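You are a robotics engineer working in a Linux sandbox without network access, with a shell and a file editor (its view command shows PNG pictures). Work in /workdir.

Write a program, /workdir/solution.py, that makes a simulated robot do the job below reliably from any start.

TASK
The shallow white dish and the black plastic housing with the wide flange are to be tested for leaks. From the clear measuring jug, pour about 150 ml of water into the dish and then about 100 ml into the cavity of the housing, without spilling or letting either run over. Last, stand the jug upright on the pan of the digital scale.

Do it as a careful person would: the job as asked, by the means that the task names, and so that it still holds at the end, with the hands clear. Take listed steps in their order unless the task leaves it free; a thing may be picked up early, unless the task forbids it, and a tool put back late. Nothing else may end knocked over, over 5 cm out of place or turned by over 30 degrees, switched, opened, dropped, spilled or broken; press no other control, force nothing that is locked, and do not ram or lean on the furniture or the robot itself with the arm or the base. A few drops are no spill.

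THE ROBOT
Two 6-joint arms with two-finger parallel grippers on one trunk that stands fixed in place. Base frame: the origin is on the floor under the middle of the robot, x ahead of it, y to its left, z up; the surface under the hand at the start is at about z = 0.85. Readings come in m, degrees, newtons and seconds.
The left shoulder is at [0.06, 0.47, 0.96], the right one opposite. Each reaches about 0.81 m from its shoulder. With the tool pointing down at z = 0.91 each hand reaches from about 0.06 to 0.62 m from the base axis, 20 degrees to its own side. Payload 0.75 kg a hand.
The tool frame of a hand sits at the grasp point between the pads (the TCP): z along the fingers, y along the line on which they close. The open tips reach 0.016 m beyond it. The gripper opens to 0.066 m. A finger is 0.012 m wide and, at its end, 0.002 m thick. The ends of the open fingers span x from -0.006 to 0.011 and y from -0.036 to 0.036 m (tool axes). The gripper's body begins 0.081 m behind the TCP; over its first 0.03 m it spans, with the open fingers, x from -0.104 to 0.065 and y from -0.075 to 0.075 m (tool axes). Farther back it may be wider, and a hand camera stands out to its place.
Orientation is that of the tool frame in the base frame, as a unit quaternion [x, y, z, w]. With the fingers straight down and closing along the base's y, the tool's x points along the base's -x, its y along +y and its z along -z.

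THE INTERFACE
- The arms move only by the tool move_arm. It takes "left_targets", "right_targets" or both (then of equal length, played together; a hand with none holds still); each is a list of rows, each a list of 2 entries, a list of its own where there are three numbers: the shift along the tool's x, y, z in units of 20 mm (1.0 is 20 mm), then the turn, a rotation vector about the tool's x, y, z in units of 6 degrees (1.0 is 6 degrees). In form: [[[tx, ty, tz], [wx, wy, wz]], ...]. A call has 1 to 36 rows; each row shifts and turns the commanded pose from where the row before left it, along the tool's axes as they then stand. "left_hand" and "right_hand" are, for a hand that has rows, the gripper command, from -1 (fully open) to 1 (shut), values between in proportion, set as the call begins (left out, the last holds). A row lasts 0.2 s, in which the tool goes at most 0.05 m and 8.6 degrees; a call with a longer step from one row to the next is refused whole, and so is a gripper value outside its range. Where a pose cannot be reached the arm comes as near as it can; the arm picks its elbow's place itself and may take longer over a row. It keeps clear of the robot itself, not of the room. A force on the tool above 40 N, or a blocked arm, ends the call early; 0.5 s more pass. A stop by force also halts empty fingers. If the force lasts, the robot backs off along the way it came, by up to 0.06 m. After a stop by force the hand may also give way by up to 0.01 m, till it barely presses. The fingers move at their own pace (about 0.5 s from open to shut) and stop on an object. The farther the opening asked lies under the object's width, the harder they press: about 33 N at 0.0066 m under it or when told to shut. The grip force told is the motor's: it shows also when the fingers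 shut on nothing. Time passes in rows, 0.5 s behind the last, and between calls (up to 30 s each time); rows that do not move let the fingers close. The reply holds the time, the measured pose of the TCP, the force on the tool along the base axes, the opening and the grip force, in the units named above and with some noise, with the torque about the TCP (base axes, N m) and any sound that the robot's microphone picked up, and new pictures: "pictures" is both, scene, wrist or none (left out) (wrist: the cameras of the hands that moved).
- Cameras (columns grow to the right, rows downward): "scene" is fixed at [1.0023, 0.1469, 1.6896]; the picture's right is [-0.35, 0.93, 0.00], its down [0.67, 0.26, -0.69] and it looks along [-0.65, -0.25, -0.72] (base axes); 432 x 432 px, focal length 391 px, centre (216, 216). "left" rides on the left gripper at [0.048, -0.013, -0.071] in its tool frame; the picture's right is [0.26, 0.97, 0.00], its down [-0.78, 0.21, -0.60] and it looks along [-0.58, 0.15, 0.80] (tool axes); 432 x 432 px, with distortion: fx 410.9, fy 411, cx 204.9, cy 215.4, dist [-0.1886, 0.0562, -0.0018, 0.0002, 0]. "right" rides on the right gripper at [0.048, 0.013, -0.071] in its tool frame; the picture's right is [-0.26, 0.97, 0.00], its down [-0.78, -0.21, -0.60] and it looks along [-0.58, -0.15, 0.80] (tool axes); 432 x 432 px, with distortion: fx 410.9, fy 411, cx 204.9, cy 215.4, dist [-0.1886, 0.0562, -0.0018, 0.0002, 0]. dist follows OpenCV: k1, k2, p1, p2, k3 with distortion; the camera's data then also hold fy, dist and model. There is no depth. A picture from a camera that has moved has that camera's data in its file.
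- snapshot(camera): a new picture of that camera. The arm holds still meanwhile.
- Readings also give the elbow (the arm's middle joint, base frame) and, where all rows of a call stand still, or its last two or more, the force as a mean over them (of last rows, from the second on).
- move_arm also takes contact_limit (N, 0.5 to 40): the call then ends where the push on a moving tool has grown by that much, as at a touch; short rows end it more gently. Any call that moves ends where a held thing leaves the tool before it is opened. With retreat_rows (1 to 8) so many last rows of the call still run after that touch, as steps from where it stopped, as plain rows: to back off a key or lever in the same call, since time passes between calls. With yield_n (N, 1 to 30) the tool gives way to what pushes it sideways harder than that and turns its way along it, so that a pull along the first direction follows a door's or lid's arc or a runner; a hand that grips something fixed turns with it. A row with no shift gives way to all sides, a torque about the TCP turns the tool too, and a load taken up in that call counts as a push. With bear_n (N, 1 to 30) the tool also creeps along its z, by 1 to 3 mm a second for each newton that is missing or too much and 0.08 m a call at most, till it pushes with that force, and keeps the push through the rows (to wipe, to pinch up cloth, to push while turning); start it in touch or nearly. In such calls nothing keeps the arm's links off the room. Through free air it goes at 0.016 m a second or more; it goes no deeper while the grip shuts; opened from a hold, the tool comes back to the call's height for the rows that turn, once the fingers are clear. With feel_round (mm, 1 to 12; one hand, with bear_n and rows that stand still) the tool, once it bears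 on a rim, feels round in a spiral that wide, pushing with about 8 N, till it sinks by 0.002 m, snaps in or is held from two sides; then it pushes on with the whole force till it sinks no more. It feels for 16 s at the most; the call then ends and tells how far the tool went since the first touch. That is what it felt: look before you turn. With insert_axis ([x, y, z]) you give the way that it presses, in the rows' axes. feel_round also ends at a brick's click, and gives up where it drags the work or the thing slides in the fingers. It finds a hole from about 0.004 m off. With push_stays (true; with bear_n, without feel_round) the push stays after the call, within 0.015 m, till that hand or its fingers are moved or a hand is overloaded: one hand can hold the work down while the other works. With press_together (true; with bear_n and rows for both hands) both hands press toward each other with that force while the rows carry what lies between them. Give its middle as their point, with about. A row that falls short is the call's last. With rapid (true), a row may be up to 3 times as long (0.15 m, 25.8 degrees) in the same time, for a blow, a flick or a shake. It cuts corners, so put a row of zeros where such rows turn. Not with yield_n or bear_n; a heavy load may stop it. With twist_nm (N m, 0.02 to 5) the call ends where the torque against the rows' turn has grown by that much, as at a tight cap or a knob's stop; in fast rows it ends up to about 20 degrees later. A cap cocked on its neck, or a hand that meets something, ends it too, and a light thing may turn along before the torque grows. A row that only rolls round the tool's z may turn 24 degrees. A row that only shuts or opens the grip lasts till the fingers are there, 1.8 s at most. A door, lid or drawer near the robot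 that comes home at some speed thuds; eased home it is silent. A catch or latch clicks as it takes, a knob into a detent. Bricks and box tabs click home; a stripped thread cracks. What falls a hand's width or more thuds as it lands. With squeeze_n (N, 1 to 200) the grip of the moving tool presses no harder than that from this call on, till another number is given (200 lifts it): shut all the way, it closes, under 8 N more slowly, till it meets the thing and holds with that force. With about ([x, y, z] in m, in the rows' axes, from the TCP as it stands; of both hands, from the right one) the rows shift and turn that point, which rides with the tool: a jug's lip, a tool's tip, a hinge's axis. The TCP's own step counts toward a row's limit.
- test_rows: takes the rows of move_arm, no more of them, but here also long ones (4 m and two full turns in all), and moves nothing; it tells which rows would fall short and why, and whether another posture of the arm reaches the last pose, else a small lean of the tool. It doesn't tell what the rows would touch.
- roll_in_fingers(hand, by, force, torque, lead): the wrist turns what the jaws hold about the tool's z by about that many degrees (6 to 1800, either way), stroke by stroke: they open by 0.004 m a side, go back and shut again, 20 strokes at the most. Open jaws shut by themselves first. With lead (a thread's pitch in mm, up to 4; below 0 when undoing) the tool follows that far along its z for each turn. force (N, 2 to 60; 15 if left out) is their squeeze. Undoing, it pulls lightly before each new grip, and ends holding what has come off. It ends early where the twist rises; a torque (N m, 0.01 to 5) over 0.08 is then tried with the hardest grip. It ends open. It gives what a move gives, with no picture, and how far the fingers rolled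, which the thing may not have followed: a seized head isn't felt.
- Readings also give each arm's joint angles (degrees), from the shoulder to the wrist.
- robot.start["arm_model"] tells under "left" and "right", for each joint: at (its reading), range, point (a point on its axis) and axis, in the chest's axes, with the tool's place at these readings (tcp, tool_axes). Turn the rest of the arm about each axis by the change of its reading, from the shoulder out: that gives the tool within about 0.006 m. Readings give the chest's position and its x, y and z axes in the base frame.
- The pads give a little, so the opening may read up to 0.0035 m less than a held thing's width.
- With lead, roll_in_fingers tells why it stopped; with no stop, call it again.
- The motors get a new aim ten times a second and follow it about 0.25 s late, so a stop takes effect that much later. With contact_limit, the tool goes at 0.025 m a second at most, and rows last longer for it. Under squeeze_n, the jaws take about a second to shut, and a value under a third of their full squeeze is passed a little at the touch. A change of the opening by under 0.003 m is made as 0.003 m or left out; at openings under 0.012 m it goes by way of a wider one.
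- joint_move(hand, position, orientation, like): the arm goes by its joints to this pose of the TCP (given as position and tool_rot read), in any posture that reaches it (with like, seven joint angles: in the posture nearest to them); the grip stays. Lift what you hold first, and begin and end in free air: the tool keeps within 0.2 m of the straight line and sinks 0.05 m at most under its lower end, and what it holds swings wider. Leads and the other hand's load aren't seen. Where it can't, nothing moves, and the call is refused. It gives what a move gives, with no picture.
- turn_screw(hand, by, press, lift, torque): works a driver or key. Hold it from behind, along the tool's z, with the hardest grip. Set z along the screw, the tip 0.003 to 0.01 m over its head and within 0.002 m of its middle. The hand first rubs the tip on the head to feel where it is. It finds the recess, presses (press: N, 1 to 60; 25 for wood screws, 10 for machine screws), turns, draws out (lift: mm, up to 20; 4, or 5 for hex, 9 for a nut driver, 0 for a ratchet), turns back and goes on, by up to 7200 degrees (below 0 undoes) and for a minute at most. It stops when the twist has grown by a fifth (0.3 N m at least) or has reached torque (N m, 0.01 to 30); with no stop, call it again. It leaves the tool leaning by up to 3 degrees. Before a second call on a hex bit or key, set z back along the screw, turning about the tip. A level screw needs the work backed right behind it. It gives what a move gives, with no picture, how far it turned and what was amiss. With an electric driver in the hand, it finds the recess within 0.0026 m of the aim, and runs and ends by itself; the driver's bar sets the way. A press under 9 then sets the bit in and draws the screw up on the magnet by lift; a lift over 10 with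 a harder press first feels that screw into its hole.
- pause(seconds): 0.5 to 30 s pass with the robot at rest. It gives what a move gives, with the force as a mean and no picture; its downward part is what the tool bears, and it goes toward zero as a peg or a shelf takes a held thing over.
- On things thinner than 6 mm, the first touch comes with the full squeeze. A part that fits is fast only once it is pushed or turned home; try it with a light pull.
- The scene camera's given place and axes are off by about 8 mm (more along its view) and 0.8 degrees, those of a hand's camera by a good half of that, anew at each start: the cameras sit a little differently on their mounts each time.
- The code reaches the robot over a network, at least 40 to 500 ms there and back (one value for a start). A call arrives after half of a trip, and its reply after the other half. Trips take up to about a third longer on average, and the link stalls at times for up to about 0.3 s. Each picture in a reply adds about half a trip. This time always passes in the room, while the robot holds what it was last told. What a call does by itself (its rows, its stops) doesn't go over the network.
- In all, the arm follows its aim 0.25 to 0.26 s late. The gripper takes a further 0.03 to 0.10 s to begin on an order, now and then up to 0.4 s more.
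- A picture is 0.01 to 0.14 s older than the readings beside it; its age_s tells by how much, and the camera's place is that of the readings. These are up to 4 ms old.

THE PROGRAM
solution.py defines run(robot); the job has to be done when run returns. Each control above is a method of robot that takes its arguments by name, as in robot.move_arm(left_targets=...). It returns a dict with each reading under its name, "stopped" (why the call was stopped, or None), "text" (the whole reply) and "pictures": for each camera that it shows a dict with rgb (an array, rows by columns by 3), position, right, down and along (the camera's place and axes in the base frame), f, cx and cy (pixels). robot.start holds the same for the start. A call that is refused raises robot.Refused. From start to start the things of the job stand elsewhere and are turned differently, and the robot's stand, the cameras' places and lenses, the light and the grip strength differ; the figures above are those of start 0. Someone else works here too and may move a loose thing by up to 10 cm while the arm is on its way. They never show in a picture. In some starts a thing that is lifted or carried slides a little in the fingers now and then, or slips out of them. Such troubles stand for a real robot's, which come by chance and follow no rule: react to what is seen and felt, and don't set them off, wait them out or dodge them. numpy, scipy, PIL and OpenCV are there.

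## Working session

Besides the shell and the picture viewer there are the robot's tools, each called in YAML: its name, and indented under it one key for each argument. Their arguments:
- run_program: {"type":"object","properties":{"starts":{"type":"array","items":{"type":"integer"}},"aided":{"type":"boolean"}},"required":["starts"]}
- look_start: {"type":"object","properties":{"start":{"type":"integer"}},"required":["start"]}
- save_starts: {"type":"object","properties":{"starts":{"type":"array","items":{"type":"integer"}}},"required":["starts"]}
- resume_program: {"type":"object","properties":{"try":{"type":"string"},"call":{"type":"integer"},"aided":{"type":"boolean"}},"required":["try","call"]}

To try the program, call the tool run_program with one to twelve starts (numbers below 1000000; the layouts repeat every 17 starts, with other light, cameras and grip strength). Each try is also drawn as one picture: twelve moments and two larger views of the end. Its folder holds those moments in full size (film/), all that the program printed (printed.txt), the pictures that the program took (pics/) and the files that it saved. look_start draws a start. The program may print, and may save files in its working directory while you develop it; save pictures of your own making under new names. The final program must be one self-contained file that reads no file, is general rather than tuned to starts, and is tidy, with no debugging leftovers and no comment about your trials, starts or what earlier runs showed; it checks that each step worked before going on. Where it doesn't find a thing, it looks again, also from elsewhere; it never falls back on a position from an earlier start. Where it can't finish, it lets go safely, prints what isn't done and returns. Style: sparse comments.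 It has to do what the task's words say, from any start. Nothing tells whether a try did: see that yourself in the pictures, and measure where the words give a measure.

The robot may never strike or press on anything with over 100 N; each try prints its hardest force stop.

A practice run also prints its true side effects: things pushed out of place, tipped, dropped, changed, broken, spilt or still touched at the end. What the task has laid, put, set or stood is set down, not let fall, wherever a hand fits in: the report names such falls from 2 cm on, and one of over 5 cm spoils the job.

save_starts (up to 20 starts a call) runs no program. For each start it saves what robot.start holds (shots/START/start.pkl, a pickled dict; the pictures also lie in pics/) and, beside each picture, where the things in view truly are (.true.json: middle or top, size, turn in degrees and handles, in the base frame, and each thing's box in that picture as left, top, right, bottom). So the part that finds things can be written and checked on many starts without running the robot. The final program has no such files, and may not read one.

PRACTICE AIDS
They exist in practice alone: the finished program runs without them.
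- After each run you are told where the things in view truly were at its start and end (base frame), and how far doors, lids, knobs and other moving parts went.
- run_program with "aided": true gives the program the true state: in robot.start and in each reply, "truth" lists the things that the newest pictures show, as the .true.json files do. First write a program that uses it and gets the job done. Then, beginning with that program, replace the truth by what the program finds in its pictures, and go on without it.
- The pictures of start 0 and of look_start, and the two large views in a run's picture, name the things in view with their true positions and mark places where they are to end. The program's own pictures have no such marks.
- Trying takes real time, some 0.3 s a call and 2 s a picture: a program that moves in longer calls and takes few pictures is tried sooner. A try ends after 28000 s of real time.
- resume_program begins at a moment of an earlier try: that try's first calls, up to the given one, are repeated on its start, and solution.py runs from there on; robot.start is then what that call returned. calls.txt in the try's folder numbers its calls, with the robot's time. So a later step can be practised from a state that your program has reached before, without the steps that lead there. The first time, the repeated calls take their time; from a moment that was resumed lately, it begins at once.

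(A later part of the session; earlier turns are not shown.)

```bash
cd /workdir; cat src/a_geometry.py src/b_vision.py
```

```text
"""Pour 150 ml into the dish and 100 ml into the housing, then stand the jug on the scale."""
from dataclasses import dataclass

import cv2
import numpy as np
from scipy.ndimage import gaussian_filter1d, map_coordinates
from scipy.spatial.transform import Rotation

inv = np.linalg.inv
norm = np.linalg.norm

TABLE = 0.85


# ---------------------------------------------------------------- geometry

def turn(vector):
    return Rotation.from_rotvec(np.asarray(vector, float)).as_matrix()


def turn_of(rotation):
    return Rotation.from_matrix(rotation).as_rotvec()


def about_axis(axis, degrees):
    c, s = np.cos(np.radians(degrees)), np.sin(np.radians(degrees))
    i, j = (axis + 1) % 3, (axis + 2) % 3
    rotation = np.zeros(np.shape(degrees) + (3, 3))
    rotation[..., axis, axis] = 1
    rotation[..., i, i], rotation[..., i, j], rotation[..., j, i], rotation[..., j, j] = c, -s, s, c
    return rotation


def rot_x(degrees):
    return about_axis(0, degrees)


def rot_y(degrees):
    return about_axis(1, degrees)


def rot_z(degrees):
    return about_axis(2, degrees)


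def frame(rotation=np.eye(3), origin=(0, 0, 0)):
    pose = np.zeros(np.broadcast_shapes(np.shape(rotation)[:-2], np.shape(origin)[:-1]) + (4, 4))
    pose[..., :3, :3], pose[..., :3, 3], pose[..., 3, 3] = rotation, origin, 1
    return pose


def apply(pose, points):
    origin = pose[..., :3, 3] if np.ndim(points) == 1 else pose[..., None, :3, 3]
    return np.asarray(points) @ np.swapaxes(pose[..., :3, :3], -1, -2) + origin


def shifted(pose, shift):
    return frame(pose[..., :3, :3], pose[..., :3, 3] + shift)


def unit(vectors):
    vectors = np.asarray(vectors, float)
    return vectors / np.maximum(norm(vectors, axis=-1, keepdims=True), 1e-12)


def wrap(degrees):
    return (degrees + 180) % 360 - 180


def heading(vector):
    return np.degrees(np.arctan2(vector[1], vector[0]))


def toward(degrees):
    return rot_z(degrees)[..., 0]


def angle_between(a, b):
    return np.degrees(np.arccos(np.clip(unit(a) @ unit(b), -1, 1)))


def distance(a, b):
    """Shift (m) and turn (degrees) between two poses."""
    return norm(a[:3, 3] - b[:3, 3]), np.degrees(norm(turn_of(a[:3, :3].T @ b[:3, :3])))


def blend(a, b, share):
    share = np.asarray(share)[..., None]
    rotation = a[:3, :3] @ turn(share * turn_of(a[:3, :3].T @ b[:3, :3]))
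    return frame(rotation, a[:3, 3] + share * (b[:3, 3] - a[:3, 3]))


def mean_pose(poses):
    poses = np.array(poses)
    return frame(Rotation.from_matrix(poses[:, :3, :3]).mean().as_matrix(), poses[:, :3, 3].mean(0))


def tilt_of(pose):
    return angle_between(pose[:3, 2], [0, 0, 1])


def camera_axes(right, down, along):
    u, _, vt = np.linalg.svd(np.array([right, down, along], float).T)
    return u @ vt


def circle(radius, z, count=64):
    angle = np.linspace(0, 2 * np.pi, count, endpoint=False)
    return np.c_[radius * np.cos(angle), radius * np.sin(angle), z + 0 * angle]


# ---------------------------------------------------------------- pictures

# Contours: a bright line, or the edge of something bright, dark, or bright apart from thin glints.
RIDGE, BRIGHT, DARK, MATT = range(4)
DIRECTIONS = 16

# Where a hand's open fingers stand in its own picture.
FINGERS = {
    "right": [[(0, 215), (70, 165), (95, 215), (60, 432), (0, 432)],
              [(335, 105), (432, 120), (432, 370), (335, 165)]],
    "left": [[(0, 120), (85, 98), (85, 160), (0, 340)],
             [(345, 160), (432, 222), (432, 432), (360, 432), (320, 205)]],
}


class View:
    """A picture with its camera model. The pose is the one that the robot reads."""

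    def __init__(self, picture, camera, shrink=1):
        self.picture, self.camera = picture, camera
        self.pose = frame(camera_axes(picture["right"], picture["down"], picture["along"]),
                          picture["position"])
        self.focal = np.array([picture["f"], picture.get("fy", picture["f"])]) / shrink
        self.centre = np.array([picture["cx"], picture["cy"]]) / shrink - 0.5
        self.dist = np.asarray(picture.get("dist", np.zeros(5)), float)
        gray = np.asarray(picture["rgb"], np.float32).mean(2)
        gray = cv2.resize(gray, None, fx=1 / shrink, fy=1 / shrink,
                          interpolation=cv2.INTER_AREA if shrink >= 1 else cv2.INTER_LINEAR)
        self.gray = np.log(gray + 0.25 * np.median(gray) + 3)
        self.matt = cv2.morphologyEx(self.gray, cv2.MORPH_OPEN, disc(2))
        self.free = np.zeros(gray.shape, np.uint8)
        self.free[3:-3, 3:-3] = 1
        for outline in FINGERS.get(camera, []):
            cv2.fillPoly(self.free, [np.divide(outline, shrink).astype(np.int32)], 0)
        self._strips, self._maps = {}, {}

    def scaled(self, pixel, away):
        """The picture resampled so that a pixel is about that wide at that distance."""
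        wanted = pixel * self.picture["f"] / away
        return View(self.picture, self.camera, min((0.5, 0.75, 1, 1.5, 2), key=lambda k: abs(np.log(k / wanted))))

    def project(self, points):
        depth = np.maximum(points[..., 2], 1e-3)
        x, y = points[..., 0] / depth, points[..., 1] / depth
        r2 = np.minimum(x * x + y * y, 1.5)
        k1, k2, p1, p2, k3 = self.dist
        gain = 1 + r2 * (k1 + r2 * (k2 + r2 * k3))
        return np.stack([x * gain + 2 * p1 * x * y + p2 * (r2 + 2 * x * x),
                         y * gain + p1 * (r2 + 2 * y * y) + 2 * p2 * x * y], -1) * self.focal + self.centre

    def pixels(self, uv):
        """Rows, columns and whether the scene can be seen there."""
        height, width = self.free.shape
        col = np.clip(np.rint(uv[..., 0]), 0, width - 1).astype(int)
        row = np.clip(np.rint(uv[..., 1]), 0, height - 1).astype(int)
        return row, col, self.free[row, col] > 0

    def outline(self, points, tangents):
        """Picture points, tangents and outward normals of a loop given in camera axes."""
        uv = self.project(points)
        along = unit(self.project(points + 1e-4 * tangents) - uv)
        return uv, along, np.stack([-along[..., 1], along[..., 0]], -1)

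    def strip(self, direction, offset):
        """Brightness averaged along a short line that lies offset pixels out in that direction."""
        if direction >= DIRECTIONS // 2:
            direction, offset = direction - DIRECTIONS // 2, -offset
        if (direction, offset) not in self._strips:
            y, x = np.mgrid[-6:7, -6:7].astype(np.float32)
            c, s = toward(360 * direction / DIRECTIONS)[:2]
            kernel = np.exp(-0.5 * ((c * x + s * y - offset) / 0.9) ** 2 - 0.5 * ((c * y - s * x) / 2.8) ** 2)
            self._strips[direction, offset] = cv2.filter2D(self.gray, -1, kernel / kernel.sum())
        return self._strips[direction, offset]

    def evidence(self, kind, contrast, slack):
        """For each direction, how much each pixel looks like a contour of that kind."""
        if (kind, contrast, slack) not in self._maps:
            if kind == RIDGE:
                maps = [self.strip(d, 0) - np.maximum(self.strip(d, -3), self.strip(d, 3)) for d in range(DIRECTIONS)]
            else:
                maps = [polarised(self.strip(d, -1.5) - self.strip(d, 1.5), kind) for d in range(DIRECTIONS)]
            maps = np.maximum(maps, 0)
            maps = np.maximum(maps - np.roll(maps, DIRECTIONS // 4, 0), 0) * (maps >= 0.75 * maps.max(0))
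            maps = maps / (maps + contrast)
            maps = np.array([cv2.dilate(m, disc(slack)) for m in maps])
            self._maps[kind, contrast, slack] = maps - cv2.blur(maps.mean(0), (21, 21))
        return self._maps[kind, contrast, slack]


def disc(radius):
    return cv2.getStructuringElement(cv2.MORPH_ELLIPSE, (2 * radius + 1,) * 2)


def polarised(step, kind):
    return -step if kind == DARK else step


class Contour:
    """The shown part of a loop that runs anticlockwise round what is bright or dark."""

    def __init__(self, loop, kind, contrast, shown=slice(None)):
        self.points = loop[shown]
        self.tangents = unit(np.roll(loop, -1, 0) - np.roll(loop, 1, 0))[shown]
        self.kind, self.contrast = kind, contrast


def scan(view, contours, poses, slack=3):
    """Score the contours at many poses (base frame) at once."""
    if len(poses) > 8000:
        return np.concatenate([scan(view, contours, poses[i:i + 8000], slack) for i in range(0, len(poses), 8000)])
    poses = (inv(view.pose) @ poses).astype(np.float32)
    total, seen, whole = 0, 0, 0
    for contour in contours:
        uv, _, normal = view.outline(apply(poses, contour.points),
                                     contour.tangents @ np.swapaxes(poses[..., :3, :3], -1, -2))
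        direction = np.rint(np.arctan2(normal[..., 1], normal[..., 0]) * DIRECTIONS / (2 * np.pi))
        row, col, visible = view.pixels(uv)
        value = view.evidence(contour.kind, contour.contrast, slack)[direction.astype(int) % DIRECTIONS, row, col]
        total, seen, whole = total + (value * visible).sum(-1), seen + visible.sum(-1), whole + len(contour.points)
    return 2 * total / (seen + whole)


def match(view, contour, pose, reach):
    """The nearest fitting edge along each point's normal: place, normal, trust, visibility, offset."""
    uv, along, normal = view.outline(apply(pose, contour.points), contour.tangents @ pose[:3, :3].T)
    offsets = np.arange(-reach - 6, reach + 6.01, 0.5)
    grid = (uv[:, None, None] + offsets[None, :, None, None] * normal[:, None, None]
            + np.arange(-2.5, 2.6, 1.25)[None, None, :, None] * along[:, None, None])
    picture = view.matt if contour.kind == MATT else view.gray
    profile = map_coordinates(picture, [grid[..., 1], grid[..., 0]], order=1, mode="nearest").mean(2)
    if contour.kind == RIDGE:
        profile = gaussian_filter1d(profile, 1.8, axis=1)
        contrast = profile - np.maximum(np.roll(profile, 7, 1), np.roll(profile, -7, 1))
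        sharp = 2 * profile - np.roll(profile, 4, 1) - np.roll(profile, -4, 1)
    else:
        sharp = contrast = polarised(-5 * gaussian_filter1d(profile, 1.8, axis=1, order=1), contour.kind)
    peak = (sharp >= np.roll(sharp, 1, 1)) & (sharp > np.roll(sharp, -1, 1)) & (np.abs(offsets) <= reach)
    strength = np.maximum(contrast, 0) * peak
    strength = strength / (strength + contour.contrast)
    best = np.argmax(strength * np.exp(-0.4 * (offsets / reach) ** 2), 1).clip(1, len(offsets) - 2)
    index = np.arange(len(uv))
    before, at, after = (sharp[index, best + k] for k in (-1, 0, 1))
    offset = offsets[best] + np.clip(0.25 * (after - before) / np.maximum(2 * at - before - after, 1e-9), -0.25, 0.25)
    visible = view.pixels(uv)[2]
    trust = np.clip((strength[index, best] - 0.2) / 0.3, 0, 1) * visible
    return uv + offset[:, None] * normal, normal, trust, visible, offset


@dataclass
class Sighting:
    """A fitted thing. Its pose is in the base frame as the camera's own arm reads it."""
    view: View
    pose: np.ndarray
    shape: np.ndarray
    support: np.ndarray
    seen: np.ndarray

    @property
    def quality(self):
        return np.mean(self.support) * np.sqrt(self.seen[0])


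def refine(view, model, pose, prior, tilt_sd, height_sd=0.05, yaw_sd=30.0, shape=(), shape_sd=(),
           reaches=(6, 4, 3, 2, 1.5), tolerance=1.1):
    """Fit the pose and the shape numbers of model(eye, *shape) to the picture's edges."""
    to_camera = inv(view.pose)
    shape = first = np.array(shape, float)
    sd = np.r_[np.radians([tilt_sd, tilt_sd, yaw_sd]), 0.05, 0.05, height_sd, shape_sd]

    def moved(step):
        return frame(turn(step[:3]) @ pose[:3, :3], pose[:3, 3] + step[3:6]), shape + step[6:]

    for reach in reaches:
        eye = apply(inv(pose), view.pose[:3, 3])
        contours = model(eye, *shape)
        found = [match(view, contour, to_camera @ pose, reach) for contour in contours]
        targets, normals, weights = (np.concatenate([f[k] for f in found]) for k in range(3))

        def misfit(step):
            at, numbers = moved(step)
            points = np.vstack([c.points for c in (model(eye, *numbers) if step[6:].any() else contours)])
            return np.sum((view.project(apply(to_camera @ at, points)) - targets) * normals, 1)

        step = np.zeros(len(sd))
        error = misfit(step)
        slopes = np.array([(misfit(1e-5 * axis) - error) / 1e-5 for axis in np.eye(len(sd))]).T
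        strain = np.r_[turn_of(pose[:3, :3] @ prior[:3, :3].T), pose[:3, 3] - prior[:3, 3], shape - first]
        for softness in (1.0, 0.6, 0.4, 0.3, 0.3):
            robust = weights / (1 + ((error + slopes @ step) / (softness * reach + 0.3)) ** 2) ** 2
            information = slopes.T @ (robust[:, None] * slopes) + np.diag(sd ** -2.0)
            step = -np.linalg.solve(information, slopes.T @ (robust * error) + strain / sd ** 2)
        pose, shape = moved(step)
    support, seen = [], []
    for contour in model(apply(inv(pose), view.pose[:3, 3]), *shape):
        _, _, trust, visible, offset = match(view, contour, to_camera @ pose, tolerance + 1.5)
        support.append(trust @ (np.abs(offset) < tolerance) / max(visible.sum(), 1))
        seen.append(visible.sum() / max(len(visible), 1))
    return Sighting(view, pose, shape, np.array(support), np.array(seen))


def grid(*axes):
    return np.stack(np.meshgrid(*axes, indexing="ij"), -1).reshape(-1, len(axes))


def around(half, step):
    count = int(np.ceil(half / step - 1e-9))
    return step * np.arange(-count, count + 1)


def peaks(scores, places, count, apart):
    """Indices of the best scores that lie apart from each other."""
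    scores, chosen = scores.copy(), []
    while len(chosen) < count and np.isfinite(scores.max()):
        chosen.append(np.argmax(scores))
        scores[norm(places - places[chosen[-1]], axis=1) < apart] = -np.inf
    return chosen
```

```bash
cd /workdir; cat src/b2_things.py src/c_arms.py src/d_planning.py
```

```text
# ---------------------------------------------------------------- things

RIM, LIP = np.array([0, 0, 0.144]), np.array([-0.071, 0, 0.144])
FLOOR, FLOOR_RADIUS, TAPER = 0.003, 0.0487, 0.068
PAN = np.array([0, 0.018, 0.018])
FLANGE = frame(rot_y(14.3), [0, 0, 0.076])
RING = circle(1.0, 0.0, 72)
SPOUT = 0.0116 * np.exp(-(np.arccos(-RING[:, 0]) / 0.3) ** 2)
RIM_LINE = RING * (0.059 + SPOUT)[:, None] + RIM


def ring(radius, z):
    return RING * radius + [0, 0, z]


def rectangle(x, y, z, corner, count):
    """A loop of evenly spaced points with half sides x and y."""
    arcs = circle(corner, z, 32)
    arcs[:, :2] += np.sign(circle(1, 0, 32) @ rot_z(-1))[:, :2] * [x - corner, y - corner]
    arcs = np.vstack([arcs, arcs[:1]])
    length = np.r_[0, np.cumsum(norm(np.diff(arcs, axis=0), axis=1))]
    at = (np.arange(count) + 0.5) / count * length[-1]
    return np.stack([np.interp(at, length, column) for column in arcs.T], 1)


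def facing(eye):
    return RING[:, :2] @ unit(eye[:2])


def rim_contours(eye):
    return [Contour(RIM_LINE, RIDGE, 0.025)]


def water_contours(eye, level, slope_x=0.0, slope_y=0.0):
    z = level + (FLOOR_RADIUS + TAPER * (level - FLOOR)) * (RING[:, :2] @ [slope_x, slope_y])
    edge = RING * (FLOOR_RADIUS + TAPER * (z - FLOOR))[:, None] + np.outer(z, [0, 0, 1])
    return [Contour(edge, MATT, 0.025, facing(eye) < -0.3), Contour(edge, DARK, 0.025, facing(eye) > 0.5)]


def floor_contours(eye):
    return [Contour(ring(FLOOR_RADIUS, FLOOR), BRIGHT, 0.025, facing(eye) > 0.4)]


def jug_contours(eye, *water):
    return rim_contours(eye) + floor_contours(eye) + water_contours(eye, *water)


def dish_contours(eye):
    wall_shows = RING[:, :2] @ eye[:2] - 0.094 > 0.27 * (eye[2] - 0.022)
    return [Contour(np.where(wall_shows[:, None], ring(0.088, 0), ring(0.094, 0.022)), BRIGHT, 0.3)]


def housing_contours(eye, every=1):
    return [Contour(apply(FLANGE, ring(0.039, -0.005)[::every]), DARK, 0.12),
            Contour(apply(FLANGE, ring(0.0657, 0)[::every]), BRIGHT, 0.06)]


def scale_contours(eye):
    return [Contour(rectangle(0.085, 0.11, 0.018, 0.015, 72), BRIGHT, 0.15),
            Contour(circle(0.009, 0.018, 16) + [0.055, -0.086, 0], DARK, 0.15)]


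@dataclass(eq=False)
class Kind:
    """How a thing is looked for: a rough outline with its yaws, then its contours with theirs."""
    name: str
    outline: list
    rough_yaws: range
    contours: object
    yaws: range
    radius: float
    top: float
    pixel: float
    tolerance: float
    sure: float


JUG = Kind("jug", [Contour(circle(0.06, RIM[2], 24), RIDGE, 0.025)], range(1),
           rim_contours, range(0, 360, 8), 0.105, 0.146, 0.0007, 1.2, 0.62)
DISH = Kind("dish", [Contour(circle(0.093, 0.018, 24), BRIGHT, 0.3)], range(1),
            dish_contours, range(1), 0.095, 0.022, 0.0026, 2.0, 0.55)
HOUSING = Kind("housing", housing_contours(None, 4), range(0, 360, 45),
               housing_contours, range(0, 360, 15), 0.085, 0.1, 0.002, 1.5, 0.6)
SCALE = Kind("scale", [Contour(rectangle(0.085, 0.11, 0.018, 0.015, 24), BRIGHT, 0.15)], range(0, 180, 10),
             scale_contours, range(0, 360, 5), 0.135, 0.02, 0.0026, 1.3, 0.65)


def volume_at(level):
    """Millilitres in the jug with the water that high on its axis."""
    radius = FLOOR_RADIUS + TAPER * (level - FLOOR)
    return 1e6 * np.pi * (radius ** 3 - FLOOR_RADIUS ** 3) / (3 * TAPER)


def varied(pose, top, cells):
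    """Poses shifted by the first three columns, then yawed and leant about their top by the rest."""
    pivot = frame(origin=[0, 0, top])
    turns = frame(rot_x(cells[:, 4]) @ rot_y(cells[:, 5]) @ rot_z(cells[:, 3]))
    return shifted(pose @ pivot @ turns @ inv(pivot), cells[:, :3])


def search(view, kind, guess, half, count=3, yaws=None, lean=0):
    """Fits of a thing within half (x, y, z) and lean degrees of a guessed pose, best first."""
    eye, free = view.pose[:3, 3], view.camera != "scene"
    away = norm(apply(guess, [0, 0, kind.top]) - eye)
    view = view.scaled(kind.pixel, away)
    step = 4.5 * away / view.focal[0]
    deep = 18 * step * away
    cells = grid(around(half[0], step), around(half[1], step), around(free * half[2], deep),
                 kind.rough_yaws, around(lean, 5), around(lean, 5))
    roughs = varied(guess, kind.top, cells)
    near = grid(around(step, step / 2), around(step, step / 2), around(free * deep / 2, deep / 2),
                yaws or kind.yaws, *[around(min(lean, 3), 3)] * 2)
    found = []
    for rough in roughs[peaks(scan(view, kind.outline, roughs), cells * [1, 1, 0.6, 0, 0.002, 0.002], count, 0.02)]:
        ray = unit(apply(rough, [0, 0, kind.top]) - eye)
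        poses = shifted(varied(rough, kind.top, near * [1, 1, 0, 1, 1, 1]), near[:, 2:3] * ray)
        scores = scan(view, kind.contours(apply(inv(rough), eye)), poses, 2)
        fits = [refine(view, kind.contours, pose, pose, *((3.0, 0.03) if free else (0.5, 0.01)),
                       tolerance=kind.tolerance) for pose in poses[peaks(scores, toward(near[:, 3]), 4, 0.15)]]
        found.append(max(fits, key=lambda fit: fit.quality))
    return sorted(found, key=lambda fit: -fit.quality)


def fit_water(rim, steepest):
    """From a fitted rim, the whole jug with its level and the slope of the water in it."""
    view, eye = rim.view, apply(inv(rim.pose), rim.view.pose[:3, 3])
    leans = grid([0], [0], [0], [0], around(3, 0.5), around(3, 0.5))
    poses = varied(rim.pose, RIM[2], leans)
    floors = scan(view, floor_contours(eye), poses, 1) - 0.005 * np.sum(leans ** 2, 1)
    levels = np.arange(FLOOR + 0.002, 0.085, 0.0012)
    slopes = grid([0], [0], [0], [0], around(steepest, 2), around(steepest, 2))
    cells = grid(levels, np.tan(np.radians(around(steepest, 2))), np.tan(np.radians(around(steepest, 2))))
    fits = []
    for pose in poses[peaks(floors, leans, 2, 1.2)]:
        water = np.concatenate([scan(view, water_contours(eye, z), varied(pose, z, slopes), 1) for z in levels])
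        for level, across, along in cells[peaks(water, cells * [1, 0.04, 0.04], 2, 0.003)]:
            sd = 0.002 + 0.01 * steepest
            fits.append(refine(view, jug_contours, pose, rim.pose, 3.0, shape=(level, -along, across),
                               shape_sd=(0.01, sd, sd), reaches=(3, 3, 2, 2, 1.5, 1.5)))
    return max(fits, key=lambda fit: fit.support.sum())


# ---------------------------------------------------------------- arms

SHOULDER = {"left": np.array([0.06, 0.47, 0.96]), "right": np.array([0.06, -0.47, 0.96])}
UPPER_ARM, FOREARM, HAND, ELBOW_BEND = 0.3059, 0.3, 0.2, 11.31
LOWEST = np.array([-175, -104, 2, -175, 0, -175.0])
HIGHEST = np.array([175, 70, 178, 175, 126, 175.0])
DOWN = np.diag([-1.0, 1, -1])
CAMERA = {
    side: frame(camera_axes([0.256 * s, 0.967, 0], [-0.776, 0.206 * s, -0.596], [-0.576, 0.153 * s, 0.803]),
                [0.048, -0.013 * s, -0.071])
    for side, s in (("left", 1), ("right", -1))}


class Failure(Exception):
    """A step could not be done."""


class Setback(Failure):
    """A step went wrong in a way that a fresh attempt may mend."""


def joints(side, poses):
    """Joint angles for tool poses, the six angles being NaN out of reach."""
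    wrist = poses[..., :3, 3] - HAND * poses[..., :3, 2] - SHOULDER[side]
    out, far = norm(wrist[..., :2], axis=-1), norm(wrist, axis=-1)
    with np.errstate(invalid="ignore"):
        lift = np.arccos((UPPER_ARM ** 2 + far ** 2 - FOREARM ** 2) / (2 * UPPER_ARM * far))
        bend = np.arccos((far ** 2 - UPPER_ARM ** 2 - FOREARM ** 2) / (2 * UPPER_ARM * FOREARM))
    swing = np.degrees(np.arctan2(wrist[..., 1], wrist[..., 0]))
    upper, bend = np.degrees(np.arctan2(out, wrist[..., 2]) - lift), np.degrees(bend)
    rest = np.swapaxes(rot_z(swing) @ rot_y(upper + bend), -1, -2) @ poses[..., :3, :3]
    hand = np.degrees([np.arctan2(rest[..., 1, 2], rest[..., 0, 2]), np.arccos(np.clip(rest[..., 2, 2], -1, 1)),
                       np.arctan2(rest[..., 2, 1], -rest[..., 2, 0])])
    return np.stack([swing, upper - ELBOW_BEND, bend + ELBOW_BEND, *hand], -1)


def links(side, q):
    """Elbow, wrist and tool pose for joint angles."""
    swing = rot_z(q[..., 0])
    forearm = swing @ rot_y(q[..., 1] + q[..., 2])
    elbow = SHOULDER[side] + UPPER_ARM * (swing @ rot_y(q[..., 1] + ELBOW_BEND))[..., 2]
    wrist = elbow + FOREARM * forearm[..., 2]
    rotation = forearm @ rot_z(q[..., 3]) @ rot_y(q[..., 4]) @ rot_z(q[..., 5])
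    return elbow, wrist, frame(rotation, wrist + HAND * rotation[..., 2])


def leeway(q):
    """Degrees left before a joint's end, a stretched elbow or a straight wrist."""
    room = np.minimum(q - LOWEST - [0, 0, 33, 0, 10, 0], HIGHEST - q)
    return np.nan_to_num(room.min(-1), nan=-99)


def eased(a, b, speed, turning):
    """Poses from a to b, a row apart, that start and end gently."""
    shift, angle = distance(a, b)
    count = int(np.ceil(1.5 * max(shift / speed, angle / turning, 1e-6)))
    share = np.arange(1, count + 1) / count
    return blend(a, b, share * share * (3 - 2 * share))


class Arm:
    def __init__(self, robot, side):
        self.robot, self.side = robot, side
        self.read(robot.start)
        self.aim = self.pose.copy()

    def read(self, reply):
        self.pose = frame(Rotation.from_quat(reply[self.side + "_tool_rot"]).as_matrix(),
                          reply[self.side + "_position"])
        self.width = reply[self.side + "_gripper_width"]

    def follow(self, poses, **options):
        """Command the poses, one row each."""
        poses = list(poses)
        while poses:
            rows = []
            for pose in poses[:36]:
                step = inv(self.aim) @ pose
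                rows.append([(step[:3, 3] / 0.02).tolist(), (np.degrees(turn_of(step[:3, :3])) / 6).tolist()])
                self.aim = pose
            poses = poses[36:]
            reply = self.robot.move_arm(**{self.side + "_targets": rows}, **options)
            self.read(reply)
            if reply["stopped"] or "out of reach" in reply["text"] or distance(self.aim, self.pose)[0] > 0.045:
                self.aim = self.pose.copy()
                raise Setback(f"the {self.side} arm was stopped ({reply['stopped'] or 'out of reach'})")

    def line(self, goal, speed=0.02, turning=5.0, **options):
        self.follow(eased(self.aim, goal, speed, turning), **options)

    def settle(self, goal, within=0.0015, degrees=0.6, tries=3):
        """Lead the soft joints until the readings agree with the goal."""
        for _ in range(tries):
            shift, angle = distance(self.pose, goal)
            if shift < within and angle < degrees:
                break
            self.line(self.aim @ inv(self.pose) @ goal, 0.008, 2.0)

    def grip(self, opening):
        self.follow([self.aim] * 4, **{self.side + "_hand": 1 - opening / 0.033})


# ---------------------------------------------------------------- planning

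JUG_HULL = np.vstack([circle(0.051, 0, 8), circle(0.055, 0.05, 8), circle(0.058, 0.1, 8),
                      circle(0.06, 0.144, 8), [LIP, [0, 0, 0], [0.1, 0, 0.03], [0.1, 0, 0.13]]])
# Balls (x, y, z, radius) that cover a hand, in tool axes.
HAND_HULL = np.array([[x, y * side, z, r] for side in (1, -1) for x, y, z, r in (
    (0, 0.026, 0.008, 0.008), (0, 0.035, -0.04, 0.016), (0.04, 0.03, -0.1, 0.026),
    (0, 0.055, -0.1, 0.022), (-0.078, 0.02, -0.1, 0.028))] + [[0, 0, -0.15, 0.045]])
LINK_RADII = np.r_[HAND_HULL[:, 3], 0.045, 0.04, 0.04, 0.04, 0.05, 0.05]
PLATE = 0.833
DISPLACED = 0.1
# Boxes (low corner, high corner): the robot's base plate, the bench and the rig at its back.
FURNITURE = np.array([[[-1, -1, 0], [0.21, 1, PLATE]], [[0.22, -1, 0], [2, 1, TABLE]],
                      [[-0.14, -0.04, 0], [-0.06, 0.04, 2]], [[0.6, -0.04, 0], [2, 1, 0.98]],
                      [[0.745, -1, 0], [2, 1, 0.95]], [[0.585, -0.7, 0], [0.75, -0.45, 2]],
                      [[0.64, -0.7, 1.14], [0.8, -0.25, 2]]])


def arm_hull(side, q):
    elbow, wrist, tool = links(side, q)
    rest = [wrist + share * (elbow - wrist) for share in (0, 0.25, 0.5, 0.75, 1)]
    rest.append((elbow + SHOULDER[side]) / 2)
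    return np.concatenate([apply(tool, HAND_HULL[:, :3]), np.stack(rest, -2)], -2)


class Room:
    """What an arm must keep clear of: furniture, drums (x, y, radius, top) and balls."""

    def __init__(self, side, drums, balls):
        self.side, self.drums, self.balls = side, drums, balls

    def gap(self, points, radii, wider):
        x, y, z = np.moveaxis(points.astype(np.float32), -1, 0)
        gaps = []
        for cx, cy, radius, top in self.drums:
            aside = np.hypot(x - cx, y - cy) - radius
            gaps.append(np.maximum(np.minimum(aside, np.maximum(aside - wider, radii + 0.015)), z - top))
        for low, high in FURNITURE:
            beyond = [np.maximum(a - v, v - b) for v, a, b in zip((x, y, z), low, high)]
            gaps.append(np.maximum(np.maximum(beyond[0], beyond[1]), beyond[2]))
        gaps += [np.sqrt((x - cx) ** 2 + (y - cy) ** 2 + (z - cz) ** 2) - radius - 0.02
                 for cx, cy, cz, radius in self.balls]
        return (np.min(gaps, 0) - radii).min(-1)

    def safety(self, q, jug=None, wider=0.0):
        """1 with room to spare, under 0 where a posture is barred. Drums may have moved by wider."""
        gap = self.gap(arm_hull(self.side, np.nan_to_num(q)), LINK_RADII, wider)
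        if jug is not None:
            gap = np.minimum(gap, self.gap(apply(jug, JUG_HULL), 0.0, wider))
        return np.minimum(np.minimum(leeway(q) / 15, gap / 0.03), 1)

    def safety_along(self, tools, jug=None, wider=0.0):
        """The same for runs of tool poses, which must not make a joint jump."""
        q = joints(self.side, tools)
        jumps = np.nan_to_num(np.abs(np.diff(q, axis=-2, prepend=q[..., :1, :]))).max(-1)
        return np.minimum(self.safety(q, jug, wider), (60 - jumps) / 15)


def bezier(corners, share):
    s = share[:, None]
    return np.hstack([(1 - s) ** 3, 3 * s * (1 - s) ** 2, 3 * s * s * (1 - s), s ** 3]) @ corners


def route(start, goals, spread, safety):
    """Corners of a smooth, safe and short curve from start to one of the goals, or None."""
    random, share = np.random.default_rng(0), np.linspace(0, 1, 31)
    best, lowest = None, np.inf
    for goal in goals:
        straight = centre = np.linspace(start, goal, 4)
        for width in (0, 1.0, 0.7, 0.4):
            corners = np.repeat(centre[None], 80 if width else 1, 0)
            corners[1:, 1:3] += random.normal(size=corners[1:, 1:3].shape) * spread * width
            safe = safety(bezier(corners, share))
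            lack = np.minimum(safe[0, [0, -1]] - 0.25, 0)
            floor = 0.15 + np.minimum(lack[0] * (1 - share / 0.4), lack[1] * (1 - (1 - share) / 0.4)).clip(None, 0)
            detour = norm((corners - straight) / spread, axis=(1, 2))
            cost = np.mean((1 - safe) ** 2, 1) + 0.02 * detour + 5 * np.maximum(floor - safe, 0).max(1)
            index = np.argmin(cost)
            centre = corners[index]
            total = cost[index] + 0.03 * norm((goal - start) / spread)
            if np.all(safe[index] > floor) and total < lowest:
                best, lowest = centre, total
            if np.mean((1 - safe[index]) ** 2) < 0.03 and np.all(safe[index] > floor):
                break
    return best


def paced(poses_at, speed, turning):
    """Poses along a curve, a row apart, that start and end gently."""
    share = np.linspace(0, 1, 101)
    poses = poses_at(share)
    steps = inv(poses[:-1]) @ poses[1:]
    rows = np.maximum(norm(steps[:, :3, 3], axis=1) / speed,
                      np.degrees(norm(turn_of(steps[:, :3, :3]), axis=1)) / turning)
    rows = np.r_[0, np.cumsum(rows + 1e-6)]
    count = int(rows[-1]) + 4
    ramp = np.minimum(np.minimum(np.arange(1, count + 1), np.arange(count, 0, -1)), 4)
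    return poses_at(np.interp(np.cumsum(ramp) / ramp.sum() * rows[-1], rows, share))


def jug_at(state):
    """Jug poses from x and y of the rim's middle, the foot's lowest z, yaw, roll and tilt."""
    x, y, low, yaw, roll, tilt = np.moveaxis(state, -1, 0)
    rotation = rot_z(yaw) @ rot_x(roll) @ rot_y(-tilt)
    top = rotation @ RIM
    dip = 0.051 * norm(rotation[..., 2, :2], axis=-1)
    return frame(rotation, np.stack([x - top[..., 0], y - top[..., 1], low + dip], -1))


def state_of(jug):
    yaw, roll, pitch = Rotation.from_matrix(jug[:3, :3]).as_euler("ZXY", degrees=True)
    return np.r_[apply(jug, RIM)[:2], jug[2, 3] - 0.051 * norm(jug[2, :2]), yaw, roll, -pitch]


def rim_grip(around, lean):
    """The tool in the jug's axes as it pinches the wall beside the handle, leaning toward the spout."""
    side = np.sign(around)
    rotation = rot_z(around) @ rot_y(4.3) @ rot_x(-side * lean) @ rot_z(-90 * side) @ DOWN
    middle = rot_z(around) @ [0.0568, 0, 0.123]
    return frame(rotation, middle + (0.022 / np.cos(np.radians(lean)) - 0.016) * rotation[:, 2])


def aimed(side, eye, target, roll):
    """Tool poses that put the hand's camera at eye, looking at target."""
    along = unit(target - eye)
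    down = unit([0, 0, 1] - along * along[..., 2:])
    axes = np.stack([np.cross(down, along), down, along], -1)
    return frame(axes @ rot_z(roll), eye) @ inv(CAMERA[side])


def in_sight(lens, tools, points, balls):
    """For each tool pose, the share of the points that its camera sees past the fingers and the balls."""
    cameras = tools @ CAMERA[lens.camera]
    row, col, _ = lens.pixels(lens.project(apply(inv(cameras), points)))
    shown = np.clip(cv2.distanceTransform(lens.free, cv2.DIST_L2, 3)[row, col] / 35, 0, 1)
    eyes = cameras[:, None, :3, 3]
    rays = points - eyes
    for *centre, radius in balls:
        share = np.clip(np.sum((centre - eyes) * rays, -1) / np.sum(rays ** 2, -1), 0, 1)
        shown *= norm(eyes + share[..., None] * rays - centre, axis=-1) > radius
    return shown.mean(1)


def levelled(fit):
    """The fitted pose, turned about the hand till the thing stands upright."""
    if fit.view.camera == "scene":
        eye, middle = fit.view.pose[:3, 3], fit.pose[:3, 3]
        return frame(rot_z(heading(fit.pose[:3, 0])), eye + (middle - eye) * (eye[2] - TABLE) / (eye - middle)[2])
    hand = (fit.view.pose @ inv(CAMERA[fit.view.camera]))[:3, 3]
    return frame(turn(np.cross(fit.pose[:3, 2], [0, 0, 1])), hand) @ shifted(fit.pose, -hand)


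def plumb(fit):
    """The fitted jug, turned till its water lies level."""
    normal = fit.pose[:3, :3] @ unit([-fit.shape[1], -fit.shape[2], 1])
    return frame(turn(np.cross(normal, [0, 0, 1])) @ fit.pose[:3, :3], fit.pose[:3, 3])


# ---------------------------------------------------------------- pouring

# Millilitres that stay in the jug at a tilt, in degrees.
TILTS = np.array([45, 50, 55.5, 58.5, 61.5, 64.5, 67.5, 70.5, 73.5, 76.5, 79.5, 82.5])
KEPT = np.array([665, 550, 418, 347, 281, 219, 164, 116, 74, 40, 15, 2])


def tilt_for(volume):
    return np.interp(-volume, -KEPT, TILTS)


@dataclass
class Vessel:
    """A thing to pour into: the lip stays lead short of its mouth, the jug's wall clear above its top."""
    kind: Kind
    amount: float
    lead: float
    overhang: float
    clear: float
    leeway: float
    headroom: float
    pace: float

    def poses(self, place, course, tilts, toward_arm=np.zeros(3)):
        tilts = np.asarray(tilts, float)
        sin, cos = np.sin(np.radians(tilts)), np.cos(np.radians(tilts))
        dip = np.maximum(LIP[2] * cos - 0.02 * sin, 0.01) * np.minimum(self.overhang / (LIP[2] * sin), 1)
        lip = (place[:3, 3] - self.lead * toward(course) + self.leeway * toward_arm
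               + np.multiply.outer(self.kind.top + self.clear + dip, [0, 0, 1]))
        rotation = rot_z(course + 180) @ rot_y(-tilts)
        return frame(rotation, lip - rotation @ LIP)


VESSELS = (Vessel(DISH, 150, 0.025, 0.2, 0.028, 0.015, 0.0, 0.4), Vessel(HOUSING, 100, 0.02, 0.075, 0.012, 0.0, 0.03, 0.25))
```

```bash
cd /workdir; cat dev/log.py dev/weigh.py dev/ev.py dev/lib.py dev/build.sh dev/dry.sh dev/fake.py dev/mont.py
```

```text
# ---- dev logging
import pickle
np.set_printoptions(precision=1, suppress=True, linewidth=220)
DBG=open('dbg.txt','w'); EV=[]; ST=dict(n=0,t=0,truth=None,job=None,pic=None)
def dbg(*a): print('%3d %5.1f'%(ST['n'],ST['t']),*a,file=DBG,flush=True)
def tr(name):
    T=ST['truth']
    if not T: return None
    if isinstance(T,dict): T=T['things']
    T=[x for x in T if x['name']==name]; return T[0] if T else None
def true_jug(J=None,tcp=None,g=None):
    t=tr('measuring jug')
    if t is None: return None
    from scipy.optimize import least_squares
    c=np.array(t['centre']); h=np.array(t['handles'][0])
    def pose(x): return frame(turn(x[:3])@J[:3,:3],J[:3,3]+x[3:])
    def res(x):
        P=pose(x); return np.r_[(apply(P,[0.015,0,0.072])-c)/0.0004,(apply(P,[0.095,0,0.080])-h)/0.0004,(tilt_of(P)-t['tilt'])/0.4,x[:3]/0.1,(apply(P,g)-tcp)/0.012]
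    return pose(least_squares(res,np.zeros(6)).x),t['tilt']
class Proxy:
    def __init__(s,r): s.r=r; s.start=r.start; s.Refused=r.Refused; ST['truth']=r.start.get('truth')
    def __getattr__(s,k):
        def f(**kw):
            r=getattr(s.r,k)(**kw); ST['n']+=1; ST['t']=r.get('time_s',ST['t']); ST['truth']=r.get('truth',ST['truth']); j=ST['job']
            EV.append(dict(n=ST['n'],call=k,t=ST['t'],truth=ST['truth'],hold=j.hold,grip=j.grip,read={x:r[x] for x in r if x.startswith(('left','right'))},aim={h:a.aim.copy() for h,a in j.arms.items()}))
            if r.get('stopped'): dbg('STOPPED',r['stopped'][:100])
            snd=[l for l in r.get('text','').splitlines() if 'sound' in l.lower() or 'heard' in l.lower()]
            if snd: dbg('SOUND',snd)
            return r
        return f
_search=search
def search(view,kind,guess,half,count=3,yaws=None,lean=0):
    F=_search(view,kind,guess,half,count,yaws,lean); f=F[0]
    EV.append(dict(n=ST['n'],call='search',cam=view.camera,kind=kind.name,guess=guess,half=half,count=count,yaws=yaws,lean=lean,pose=f.pose,q=f.quality))
    if not (view.camera=='scene' and kind is not JUG and f.quality>0.7): dbg('   search',view.camera,kind.name,'q',[round(float(x.quality),2) for x in F],'seen %.2f'%f.seen[0],'off',(apply(f.pose,[0,0,kind.top])-apply(guess,[0,0,kind.top]))*1000,'rot',np.degrees(turn_of(guess[:3,:3].T@f.pose[:3,:3])))
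    return F
_fit_water=fit_water
def fit_water(rim,sd):
    f=_fit_water(rim,sd); dbg('   water V %.1f'%volume_at(f.shape[0]),'slope',np.degrees(f.shape[1:3]),'sup',np.round(f.support*100)); return f
def status(j):
    if not j.hold: return ''
    J=j.jug(); T=true_jug(J,j.holder.pose[:3,3],j.grip[:3,3]); s='read tilt %.1f w %.4f'%(angle_between(J[:3,2],UP),j.holder.width)
    if T: s+=' | true tilt %d rot %s liperr %s footerr %s'%(T[1],np.degrees(turn_of(J[:3,:3].T@T[0][:3,:3])),(apply(T[0],LIP)-apply(J,LIP))*1000,(T[0][:3,3]-J[:3,3])*1000)
    return s
def hook(name,fmt):
    f=getattr(Job,name)
    def g(self,*a,**k):
        try: r=f(self,*a,**k)
        except Failure as e: dbg(name,'FAILED',str(e)[:90]); raise
        dbg(name,fmt(self,a,r)); return r
    setattr(Job,name,g)
def err_place(j,kind,pose):
    t=tr({'dish':'weighing dish','housing':'plastic housing','scale':'digital scale','jug':'measuring jug'}[kind.name])
    if t is None: return ''
    return (pose[:2,3]-(np.array(t['centre'])+rot_z(t['yaw'])@{'jug':[-0.015,0,0],'housing':[0.010,-0.002,0]}.get(kind.name,[0,0,0]))[:2])*1000
hook('survey',lambda j,a,r:[(k.name,err_place(j,k,p)) for k,p in j.places.items()])
hook('find',lambda j,a,r:(a[0].name,err_place(j,a[0],j.places[a[0]])))
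hook('sight_jug',lambda j,a,r:(r,err_place(j,JUG,j.places[JUG]),'z %.1f'%(1000*j.places[JUG][2,3])))
hook('scene_drift',lambda j,a,r:None if r is None else r*1000)
hook('pick',lambda j,a,r:'%s %s %s'%(a[0],status(j),' '.join('%s %s'%(k.name,err_place(j,k,p)) for k,p in j.places.items())))
hook('measure',lambda j,a,r:'V=%.1f %s grip %s %s'%(j.volume,status(j),1000*(j.grip[:3,3]-grip_of(j.hold)[:3,3]),np.degrees(turn_of(grip_of(j.hold)[:3,:3]@j.grip[:3,:3].T))))
hook('check_places',lambda j,a,r:'%s %s'%(err_place(j,a[0],j.places[a[0]]),status(j)))
hook('lip_error',lambda j,a,r:'%s truth(+housing err) %s'%(1000*r,status(j)))
hook('pour',lambda j,a,r:'course %d onset %.1f tilt %.1f'%(a[1],a[2],a[3]))
hook('lower',lambda j,a,r:'foot %.1f %s'%(1000*(j.jug()[2,3]-a[0][2,3]),status(j)))
hook('release',lambda j,a,r:err_place(j,JUG,j.places[JUG]))
hook('on_pan',lambda j,a,r:r)
_follow=Arm.follow
def follow(self,poses,**k):
    poses=list(poses); z0=self.pose[2,3]; dz=poses[-1][2,3]-self.aim[2,3]; _follow(self,poses,**k); j=ST['job']
    if j.hold and j.hold[0]==self.side:
        if len(poses)>15 and np.allclose(poses[-1],poses[-10]):
            T=true_jug(j.jug(),self.pose[:3,3],j.grip[:3,3]); v=''
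            if T:
                K=min((DISH,HOUSING),key=lambda K:norm(j.places[K][:2,3]-T[0][:2,3])); d=np.r_[-err_place(j,K,T[0]@frame(origin=LIP)),0] if len(err_place(j,K,T[0])) else np.zeros(3)
                v='mouth ahead/left %s lipz %.0f'%((d@rot_z(heading(T[0][:3,2])))[:2],1000*(apply(T[0],LIP)[2]-TABLE))
            dbg('  TOP',status(j),v,'q',joints(self.side,self.pose))
        elif -0.0095<dz<-0.0065 and len(poses)<5: dbg('   down %.1f of %.1f foot %.1f'%(1000*(z0-self.pose[2,3]),-1000*dz,1000*j.jug()[2,3]),(tr('measuring jug') or {}).get('foot_top_z',''))
Arm.follow=follow
_init=Job.__init__
def init(self,robot): _init(self,robot); ST['job']=self
Job.__init__=init
_run=run
def run(robot):
    try: _run(Proxy(robot))
    finally: pickle.dump(EV,open('log.pkl','wb'))


# ---- dev calibration
def lcd(j,tag):
    pts=apply(j.places[SCALE],circle(0.03,0.018,8)+[0,-0.088,0])
    j.view('scene'); EV.append(dict(n=ST['n'],call='mark',tag='lcd '+tag,scale=j.places[SCALE]))
def weigh(j,tag):
    ease,goal=j.best_standing(apply(j.places[SCALE],PAN),[j.hold])
    if ease<0.15: return dbg('NO WEIGH',tag)
    arm=j.holder; j.make_way(j.observer.side,goal[:3,3]); j.carry(shifted(goal,0.05*UP)); j.lower(goal)
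    here=arm.pose.copy(); arm.line(shifted(arm.aim,0.006*UP),0.004); arm.grip(0.04); arm.settle(here,0.002,1,2); j.robot.pause(seconds=1.5); lcd(j,tag); arm.grip(0.0)
    arm.line(shifted(arm.aim,0.065*UP),0.012); j.gauged=False; dbg('WEIGHED',tag)
def extra(j,tag):
    inward=heading(STAND-SHOULDER[j.hold[0]]); J=j.jug(); side=j.observer.side
    for el,aw in (((25,30),(0.28,0.32)),((35,),(0.25,0.28)),((56,),(0.3,0.34))):
        pts=apply(J,np.vstack([circle(0.05,0,8),circle(0.07,RIM[2],12)]))
        for tool in j.vantages(side,pts,el,aw,lambda ways:3*ways@toward(inward))[:1]:
            try: j.look(side,tool); EV.append(dict(n=ST['n'],call='mark',tag='extra '+tag,guess=J))
            except Setback as e: dbg('extra failed',e)
_measure=Job.measure; _fill=Job.fill
def measure(self):
    first=self.volume is None
    if first: weigh(self,'0')
    _measure(self)
    if first: extra(self,'0')
def fill(self,v):
    _fill(self,v); k='1' if v.kind is DISH else '2'; extra(self,k)
    if k=='1':
        weigh(self,'1')
Job.measure=measure; Job.fill=fill
_on_pan=Job.on_pan
def on_pan(self):
    r=_on_pan(self); lcd(self,'2'); return r
Job.on_pan=on_pan
exec(open('/workdir/dev/lib.py').read())
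for f in ('c_arms','d_planning'): exec(compile(open(f'/workdir/src/{f}.py').read(),f,'exec'))
def events(run):
    """search events with their picture path"""
    EV=pickle.load(open(f'/workdir/runs/{run}/log.pkl','rb')); pics=sorted(p[:-4] for p in glob.glob(f'/workdir/runs/{run}/pics/*.png') if not p.split('/')[-1].startswith('000'))
    k=-1; out=[]; last=None
    for e in EV:
        if e['call']=='snapshot': k+=1; last=e
        elif e['call']=='search' and k>=0: out.append(dict(e,path=pics[k],snap=last))
    return out
import sys,glob,json,time,pickle
sys.path.insert(0,'/workdir/dev')
for f in ('a_geometry','b_vision','b2_things'): exec(compile(open(f'/workdir/src/{f}.py').read(),f,'exec'))
np.set_printoptions(precision=4,suppress=True,linewidth=200)
def load(path):
    j=json.load(open(path+'.json')); j['rgb']=cv2.imread(path+'.png')[...,::-1]; return j
def vw(path,shrink=1):
    p=load(path); v=View(p,path.split('_')[-1],shrink); v.rgb=p['rgb']; return v
def draw(v,S,model,k=2,crop=None,label=''):
    if S is not None: v=S.view
    im=v.picture['rgb'][...,::-1].astype(np.float32); lo,hi=np.percentile(im,[1,92]); im=np.clip((im-lo)/(hi-lo)*220+15,0,255).astype(np.uint8)
    im=cv2.resize(im,None,fx=k,fy=k,interpolation=cv2.INTER_CUBIC); kk=k*432/v.gray.shape[0]
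    if S is not None:
        U=[]
        for C in model(apply(inv(S.pose),v.pose[:3,3]),*S.shape):
            uv,_,tr,vis,off=match(v,C,inv(v.pose)@S.pose,2.5); P=v.project(apply(inv(v.pose)@S.pose,C.points)); U.append(P)
            for p,t,o in zip(P,tr,off):
                if np.abs(p).max()<2000: cv2.circle(im,tuple(int(round(((c+.5)*kk-.5)*16)) for c in p),14,(0,255,0) if t>0.3 and abs(o)<1.1 else (0,0,255),-1,cv2.LINE_AA,4)
        if crop:
            U=np.vstack(U); c=((U.min(0)+U.max(0))/2*kk).astype(int).clip(crop//2,im.shape[0]-crop//2); im=im[c[1]-crop//2:c[1]+crop//2,c[0]-crop//2:c[0]+crop//2].copy()
    elif crop: im=cv2.resize(im,(crop,crop))
    cv2.putText(im,label,(4,16),0,0.55,(0,255,255),1,cv2.LINE_AA); return im
def tile(ims,cols,out='/tmp/a.png'):
    ims=list(ims)
    while len(ims)%cols: ims.append(np.zeros_like(ims[0]))
    cv2.imwrite(out,np.vstack([np.hstack(ims[i:i+cols]) for i in range(0,len(ims),cols)]))
NAMES={'jug':'measuring jug','dish':'weighing dish','housing':'plastic housing','scale':'digital scale'}
def truth_of(things,name):
    t=[x for x in things if x['name']==NAMES[name]]
    if not t: return None
    t=t[0]; R=rot_z(t['yaw']); c=np.array(t['centre'],float); c[2]=t['foot_top_z'][0]
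    return frame(R@rot_z(42*(name=='housing')),c+R@{'jug':[-0.015,0,0],'housing':[0.010,-0.002,0]}.get(name,[0,0,0]))
def start_truth(n): return list({x['name']:x for c in ('left','right','scene') for x in json.load(open(f'/workdir/shots/{n}/pics/000_{c}.true.json'))['things']}.values())
#!/bin/bash
cd /workdir; cat src/a_geometry.py src/b_vision.py src/b2_things.py src/c_arms.py src/d_planning.py src/e_job.py "$@" > solution.py
cd /workdir; (python dev/fake.py 0 1 2 3 4 5 6 7 8 > /tmp/o1 2>&1 & python dev/fake.py 9 10 11 12 13 14 15 16 > /tmp/o2 2>&1; wait); cat /tmp/o1 /tmp/o2
# kinematic dry run with truth-based sightings
import pickle,json,sys,time,os,builtins
exec(open('/workdir/dev/lib.py').read())
for f in ('c_arms','d_planning','e_job'): exec(compile(open(f'/workdir/src/{f}.py').read(),f,'exec'))
class Fake:
    class Refused(Exception): pass
    def __init__(s,n,seed=0,move=0):
        s.start=pickle.load(open(f'/workdir/shots/{n}/start.pkl','rb')); T=start_truth(n); s.rng=np.random.default_rng(seed)
        s.P={K:truth_of(T,K.name) for K in (JUG,DISH,HOUSING,SCALE)}; s.t=0; s.held=None; s.pics=0; s.V=330; s.got={DISH:0,HOUSING:0}; s.calls=0; s.worst=9
        s.T={h:frame(Rotation.from_quat(s.start[h+'_tool_rot']).as_matrix(),s.start[h+'_position']) for h in('left','right')}
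        s.w={'left':.066,'right':.066}; s.press=0; s.err=s.rng.normal(2,1.5); s.log=[]
    def reply(s):
        r=dict(stopped=None,text='',time_s=s.t,pictures=s.start['pictures']); s.calls+=1
        for h,T in s.T.items():
            T=shifted(T,s.press*UP) if s.held and s.held[0]==h else T
            r.update({h+'_tool_rot':Rotation.from_matrix(T[:3,:3]).as_quat(),h+'_position':T[:3,3],h+'_gripper_width':s.w[h],h+'_force':[0,0,0],h+'_grip_force':0})
        return r
    def snapshot(s,camera):
        s.t+=0.5; s.pics+=1; r=s.reply(); p=dict(s.start['pictures'][camera])
        if camera!='scene':
            C=s.T[camera]@CAMERA[camera]; p.update(position=C[:3,3],right=C[:3,0],down=C[:3,1],along=C[:3,2])
        r['pictures']={camera:p}; return r
    def pause(s,seconds): s.t+=seconds+0.4; return s.reply()
    def move_arm(s,**k):
        for h in s.T:
            if h+'_hand' in k:
                if k[h+'_hand']>0.9: s.held=(h,inv(s.T[h])@s.P[JUG]); s.w[h]=0.003
                else:
                    s.w[h]=0.033*(1-k[h+'_hand'])
                    if s.held and s.held[0]==h: s.held=None; s.press=0
            rows=k.get(h+'_targets',[]); assert len(rows)<=36
            for t,w in rows:
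                assert norm(t)<=2.5 and norm(w)*6<=8.6,(t,w)
                s.T[h]=s.T[h]@frame(turn(np.radians(w)*6),np.array(t)*0.02); s.t+=0.2
                q=joints(h,s.T[h])
                if not (np.all(q>=LOWEST) and np.all(q<=HIGHEST)): print('LIMIT',h,q)
                if s.held and s.held[0]==h:
                    J=s.T[h]@s.held[1]; x,y=J[:2,3]; floor=PLATE if x<0.21 else 0.868 if norm(J[:2,3]-s.P[SCALE][:2,3])<0.1 else TABLE
                    s.press=max(0,floor-J[2,3]); s.P[JUG]=J=shifted(J,s.press*UP)
                    keep=np.interp(angle_between(J[:3,2],UP)-s.err,TILTS,KEPT)
                    if keep<s.V:
                        K=min(s.got,key=lambda K:norm(apply(J,LIP)[:2]-s.P[K][:2,3])); s.got[K]+=s.V-keep; s.V=keep
                        if norm(apply(J,LIP)[:2]-s.P[K][:2,3])>0.045: print('SPILL')
        s.t+=0.9; return s.reply()
def search(view,kind,guess,half,count=3,yaws=None,lean=0):
    P=F.P[kind]; pts=apply(inv(view.pose)@P,circle(min(kind.radius,0.09) if kind is not JUG else 0.06,kind.top if kind is not HOUSING else 0.076,24)); seen=(view.pixels(view.project(pts))[2]&(pts[:,2]>0)).mean()
    ok=np.all(np.abs(P[:2,3]-guess[:2,3])<np.array(half[:2])+0.01) and seen>0.2
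    return [Sighting(view,P.copy() if ok else guess,np.zeros(0),np.array([0.9 if ok else 0.2]),np.array([seen]))]
def fit_water(rim,sd):
    lv=np.linspace(0.003,0.1,200); return Sighting(rim.view,rim.pose,np.array([np.interp(F.V,volume_at(lv),lv),0,0]),np.array([rim.support[0],1,1,1]),np.ones(4))
def wrapm(name,fmt):
    f=getattr(Job,name)
    def g(self,*a,**k):
        r=f(self,*a,**k); F.log.append(fmt(self,a,r)); return r
    setattr(Job,name,g)
wrapm('pick',lambda j,a,r:'pick(%s%d/%d)'%(a[0][0][0],*a[0][1:]))
wrapm('pour',lambda j,a,r:'pour(c%d m%.2f)'%(a[1],j.pour_plan(a[0],j.hold,j.volume)[0]) if not any(l.startswith('pour(c%d'%a[1]) for l in F.log) else 'p')
wrapm('set_down',lambda j,a,r:'down')
_route=route
def route(start,goals,spread,safety):
    c=_route(start,goals,spread,safety)
    if c is None: F.log.append('NOROUTE')
    else:
        m=safety(bezier(c,np.linspace(0,1,50))).min()
        if m<0.2: F.log.append('[%s %.2f@%d]'%('/'.join(f.function for f in __import__('inspect').stack()[2:4]),m,2*np.argmin(safety(bezier(c,np.linspace(0,1,50))))))
    return c
if __name__=='__main__':
    for n in sys.argv[1:]:
        F=Fake(n,int(n)); t=time.time(); out=[]; print=lambda *a:out.append(' '.join(map(str,a))); run(F); print=builtins.print
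        print(n,' '.join(F.log),'|',' '.join(dict.fromkeys(out)),'| t %.0f pics %d calls %d cpu %.0f'%(F.t,F.pics,F.calls,time.time()-t),flush=True)
import sys,glob,os
from PIL import Image, ImageDraw
def mont(files,out,cols=3,size=432,gamma=1.0):
    n=len(files); rows=(n+cols-1)//cols
    W=Image.new('RGB',(cols*size,rows*size))
    for i,f in enumerate(files):
        im=Image.open(f).convert('RGB').resize((size,size),Image.LANCZOS)
        if gamma!=1: im=im.point(lambda v:int(255*(v/255)**gamma))
        ImageDraw.Draw(im).text((3,3),os.path.basename(f),fill=(255,255,0))
        W.paste(im,((i%cols)*size,(i//cols)*size))
    W.save(out)
if __name__=='__main__':
    mont(sys.argv[5:],sys.argv[1],int(sys.argv[2]),int(sys.argv[3]),float(sys.argv[4]))
```

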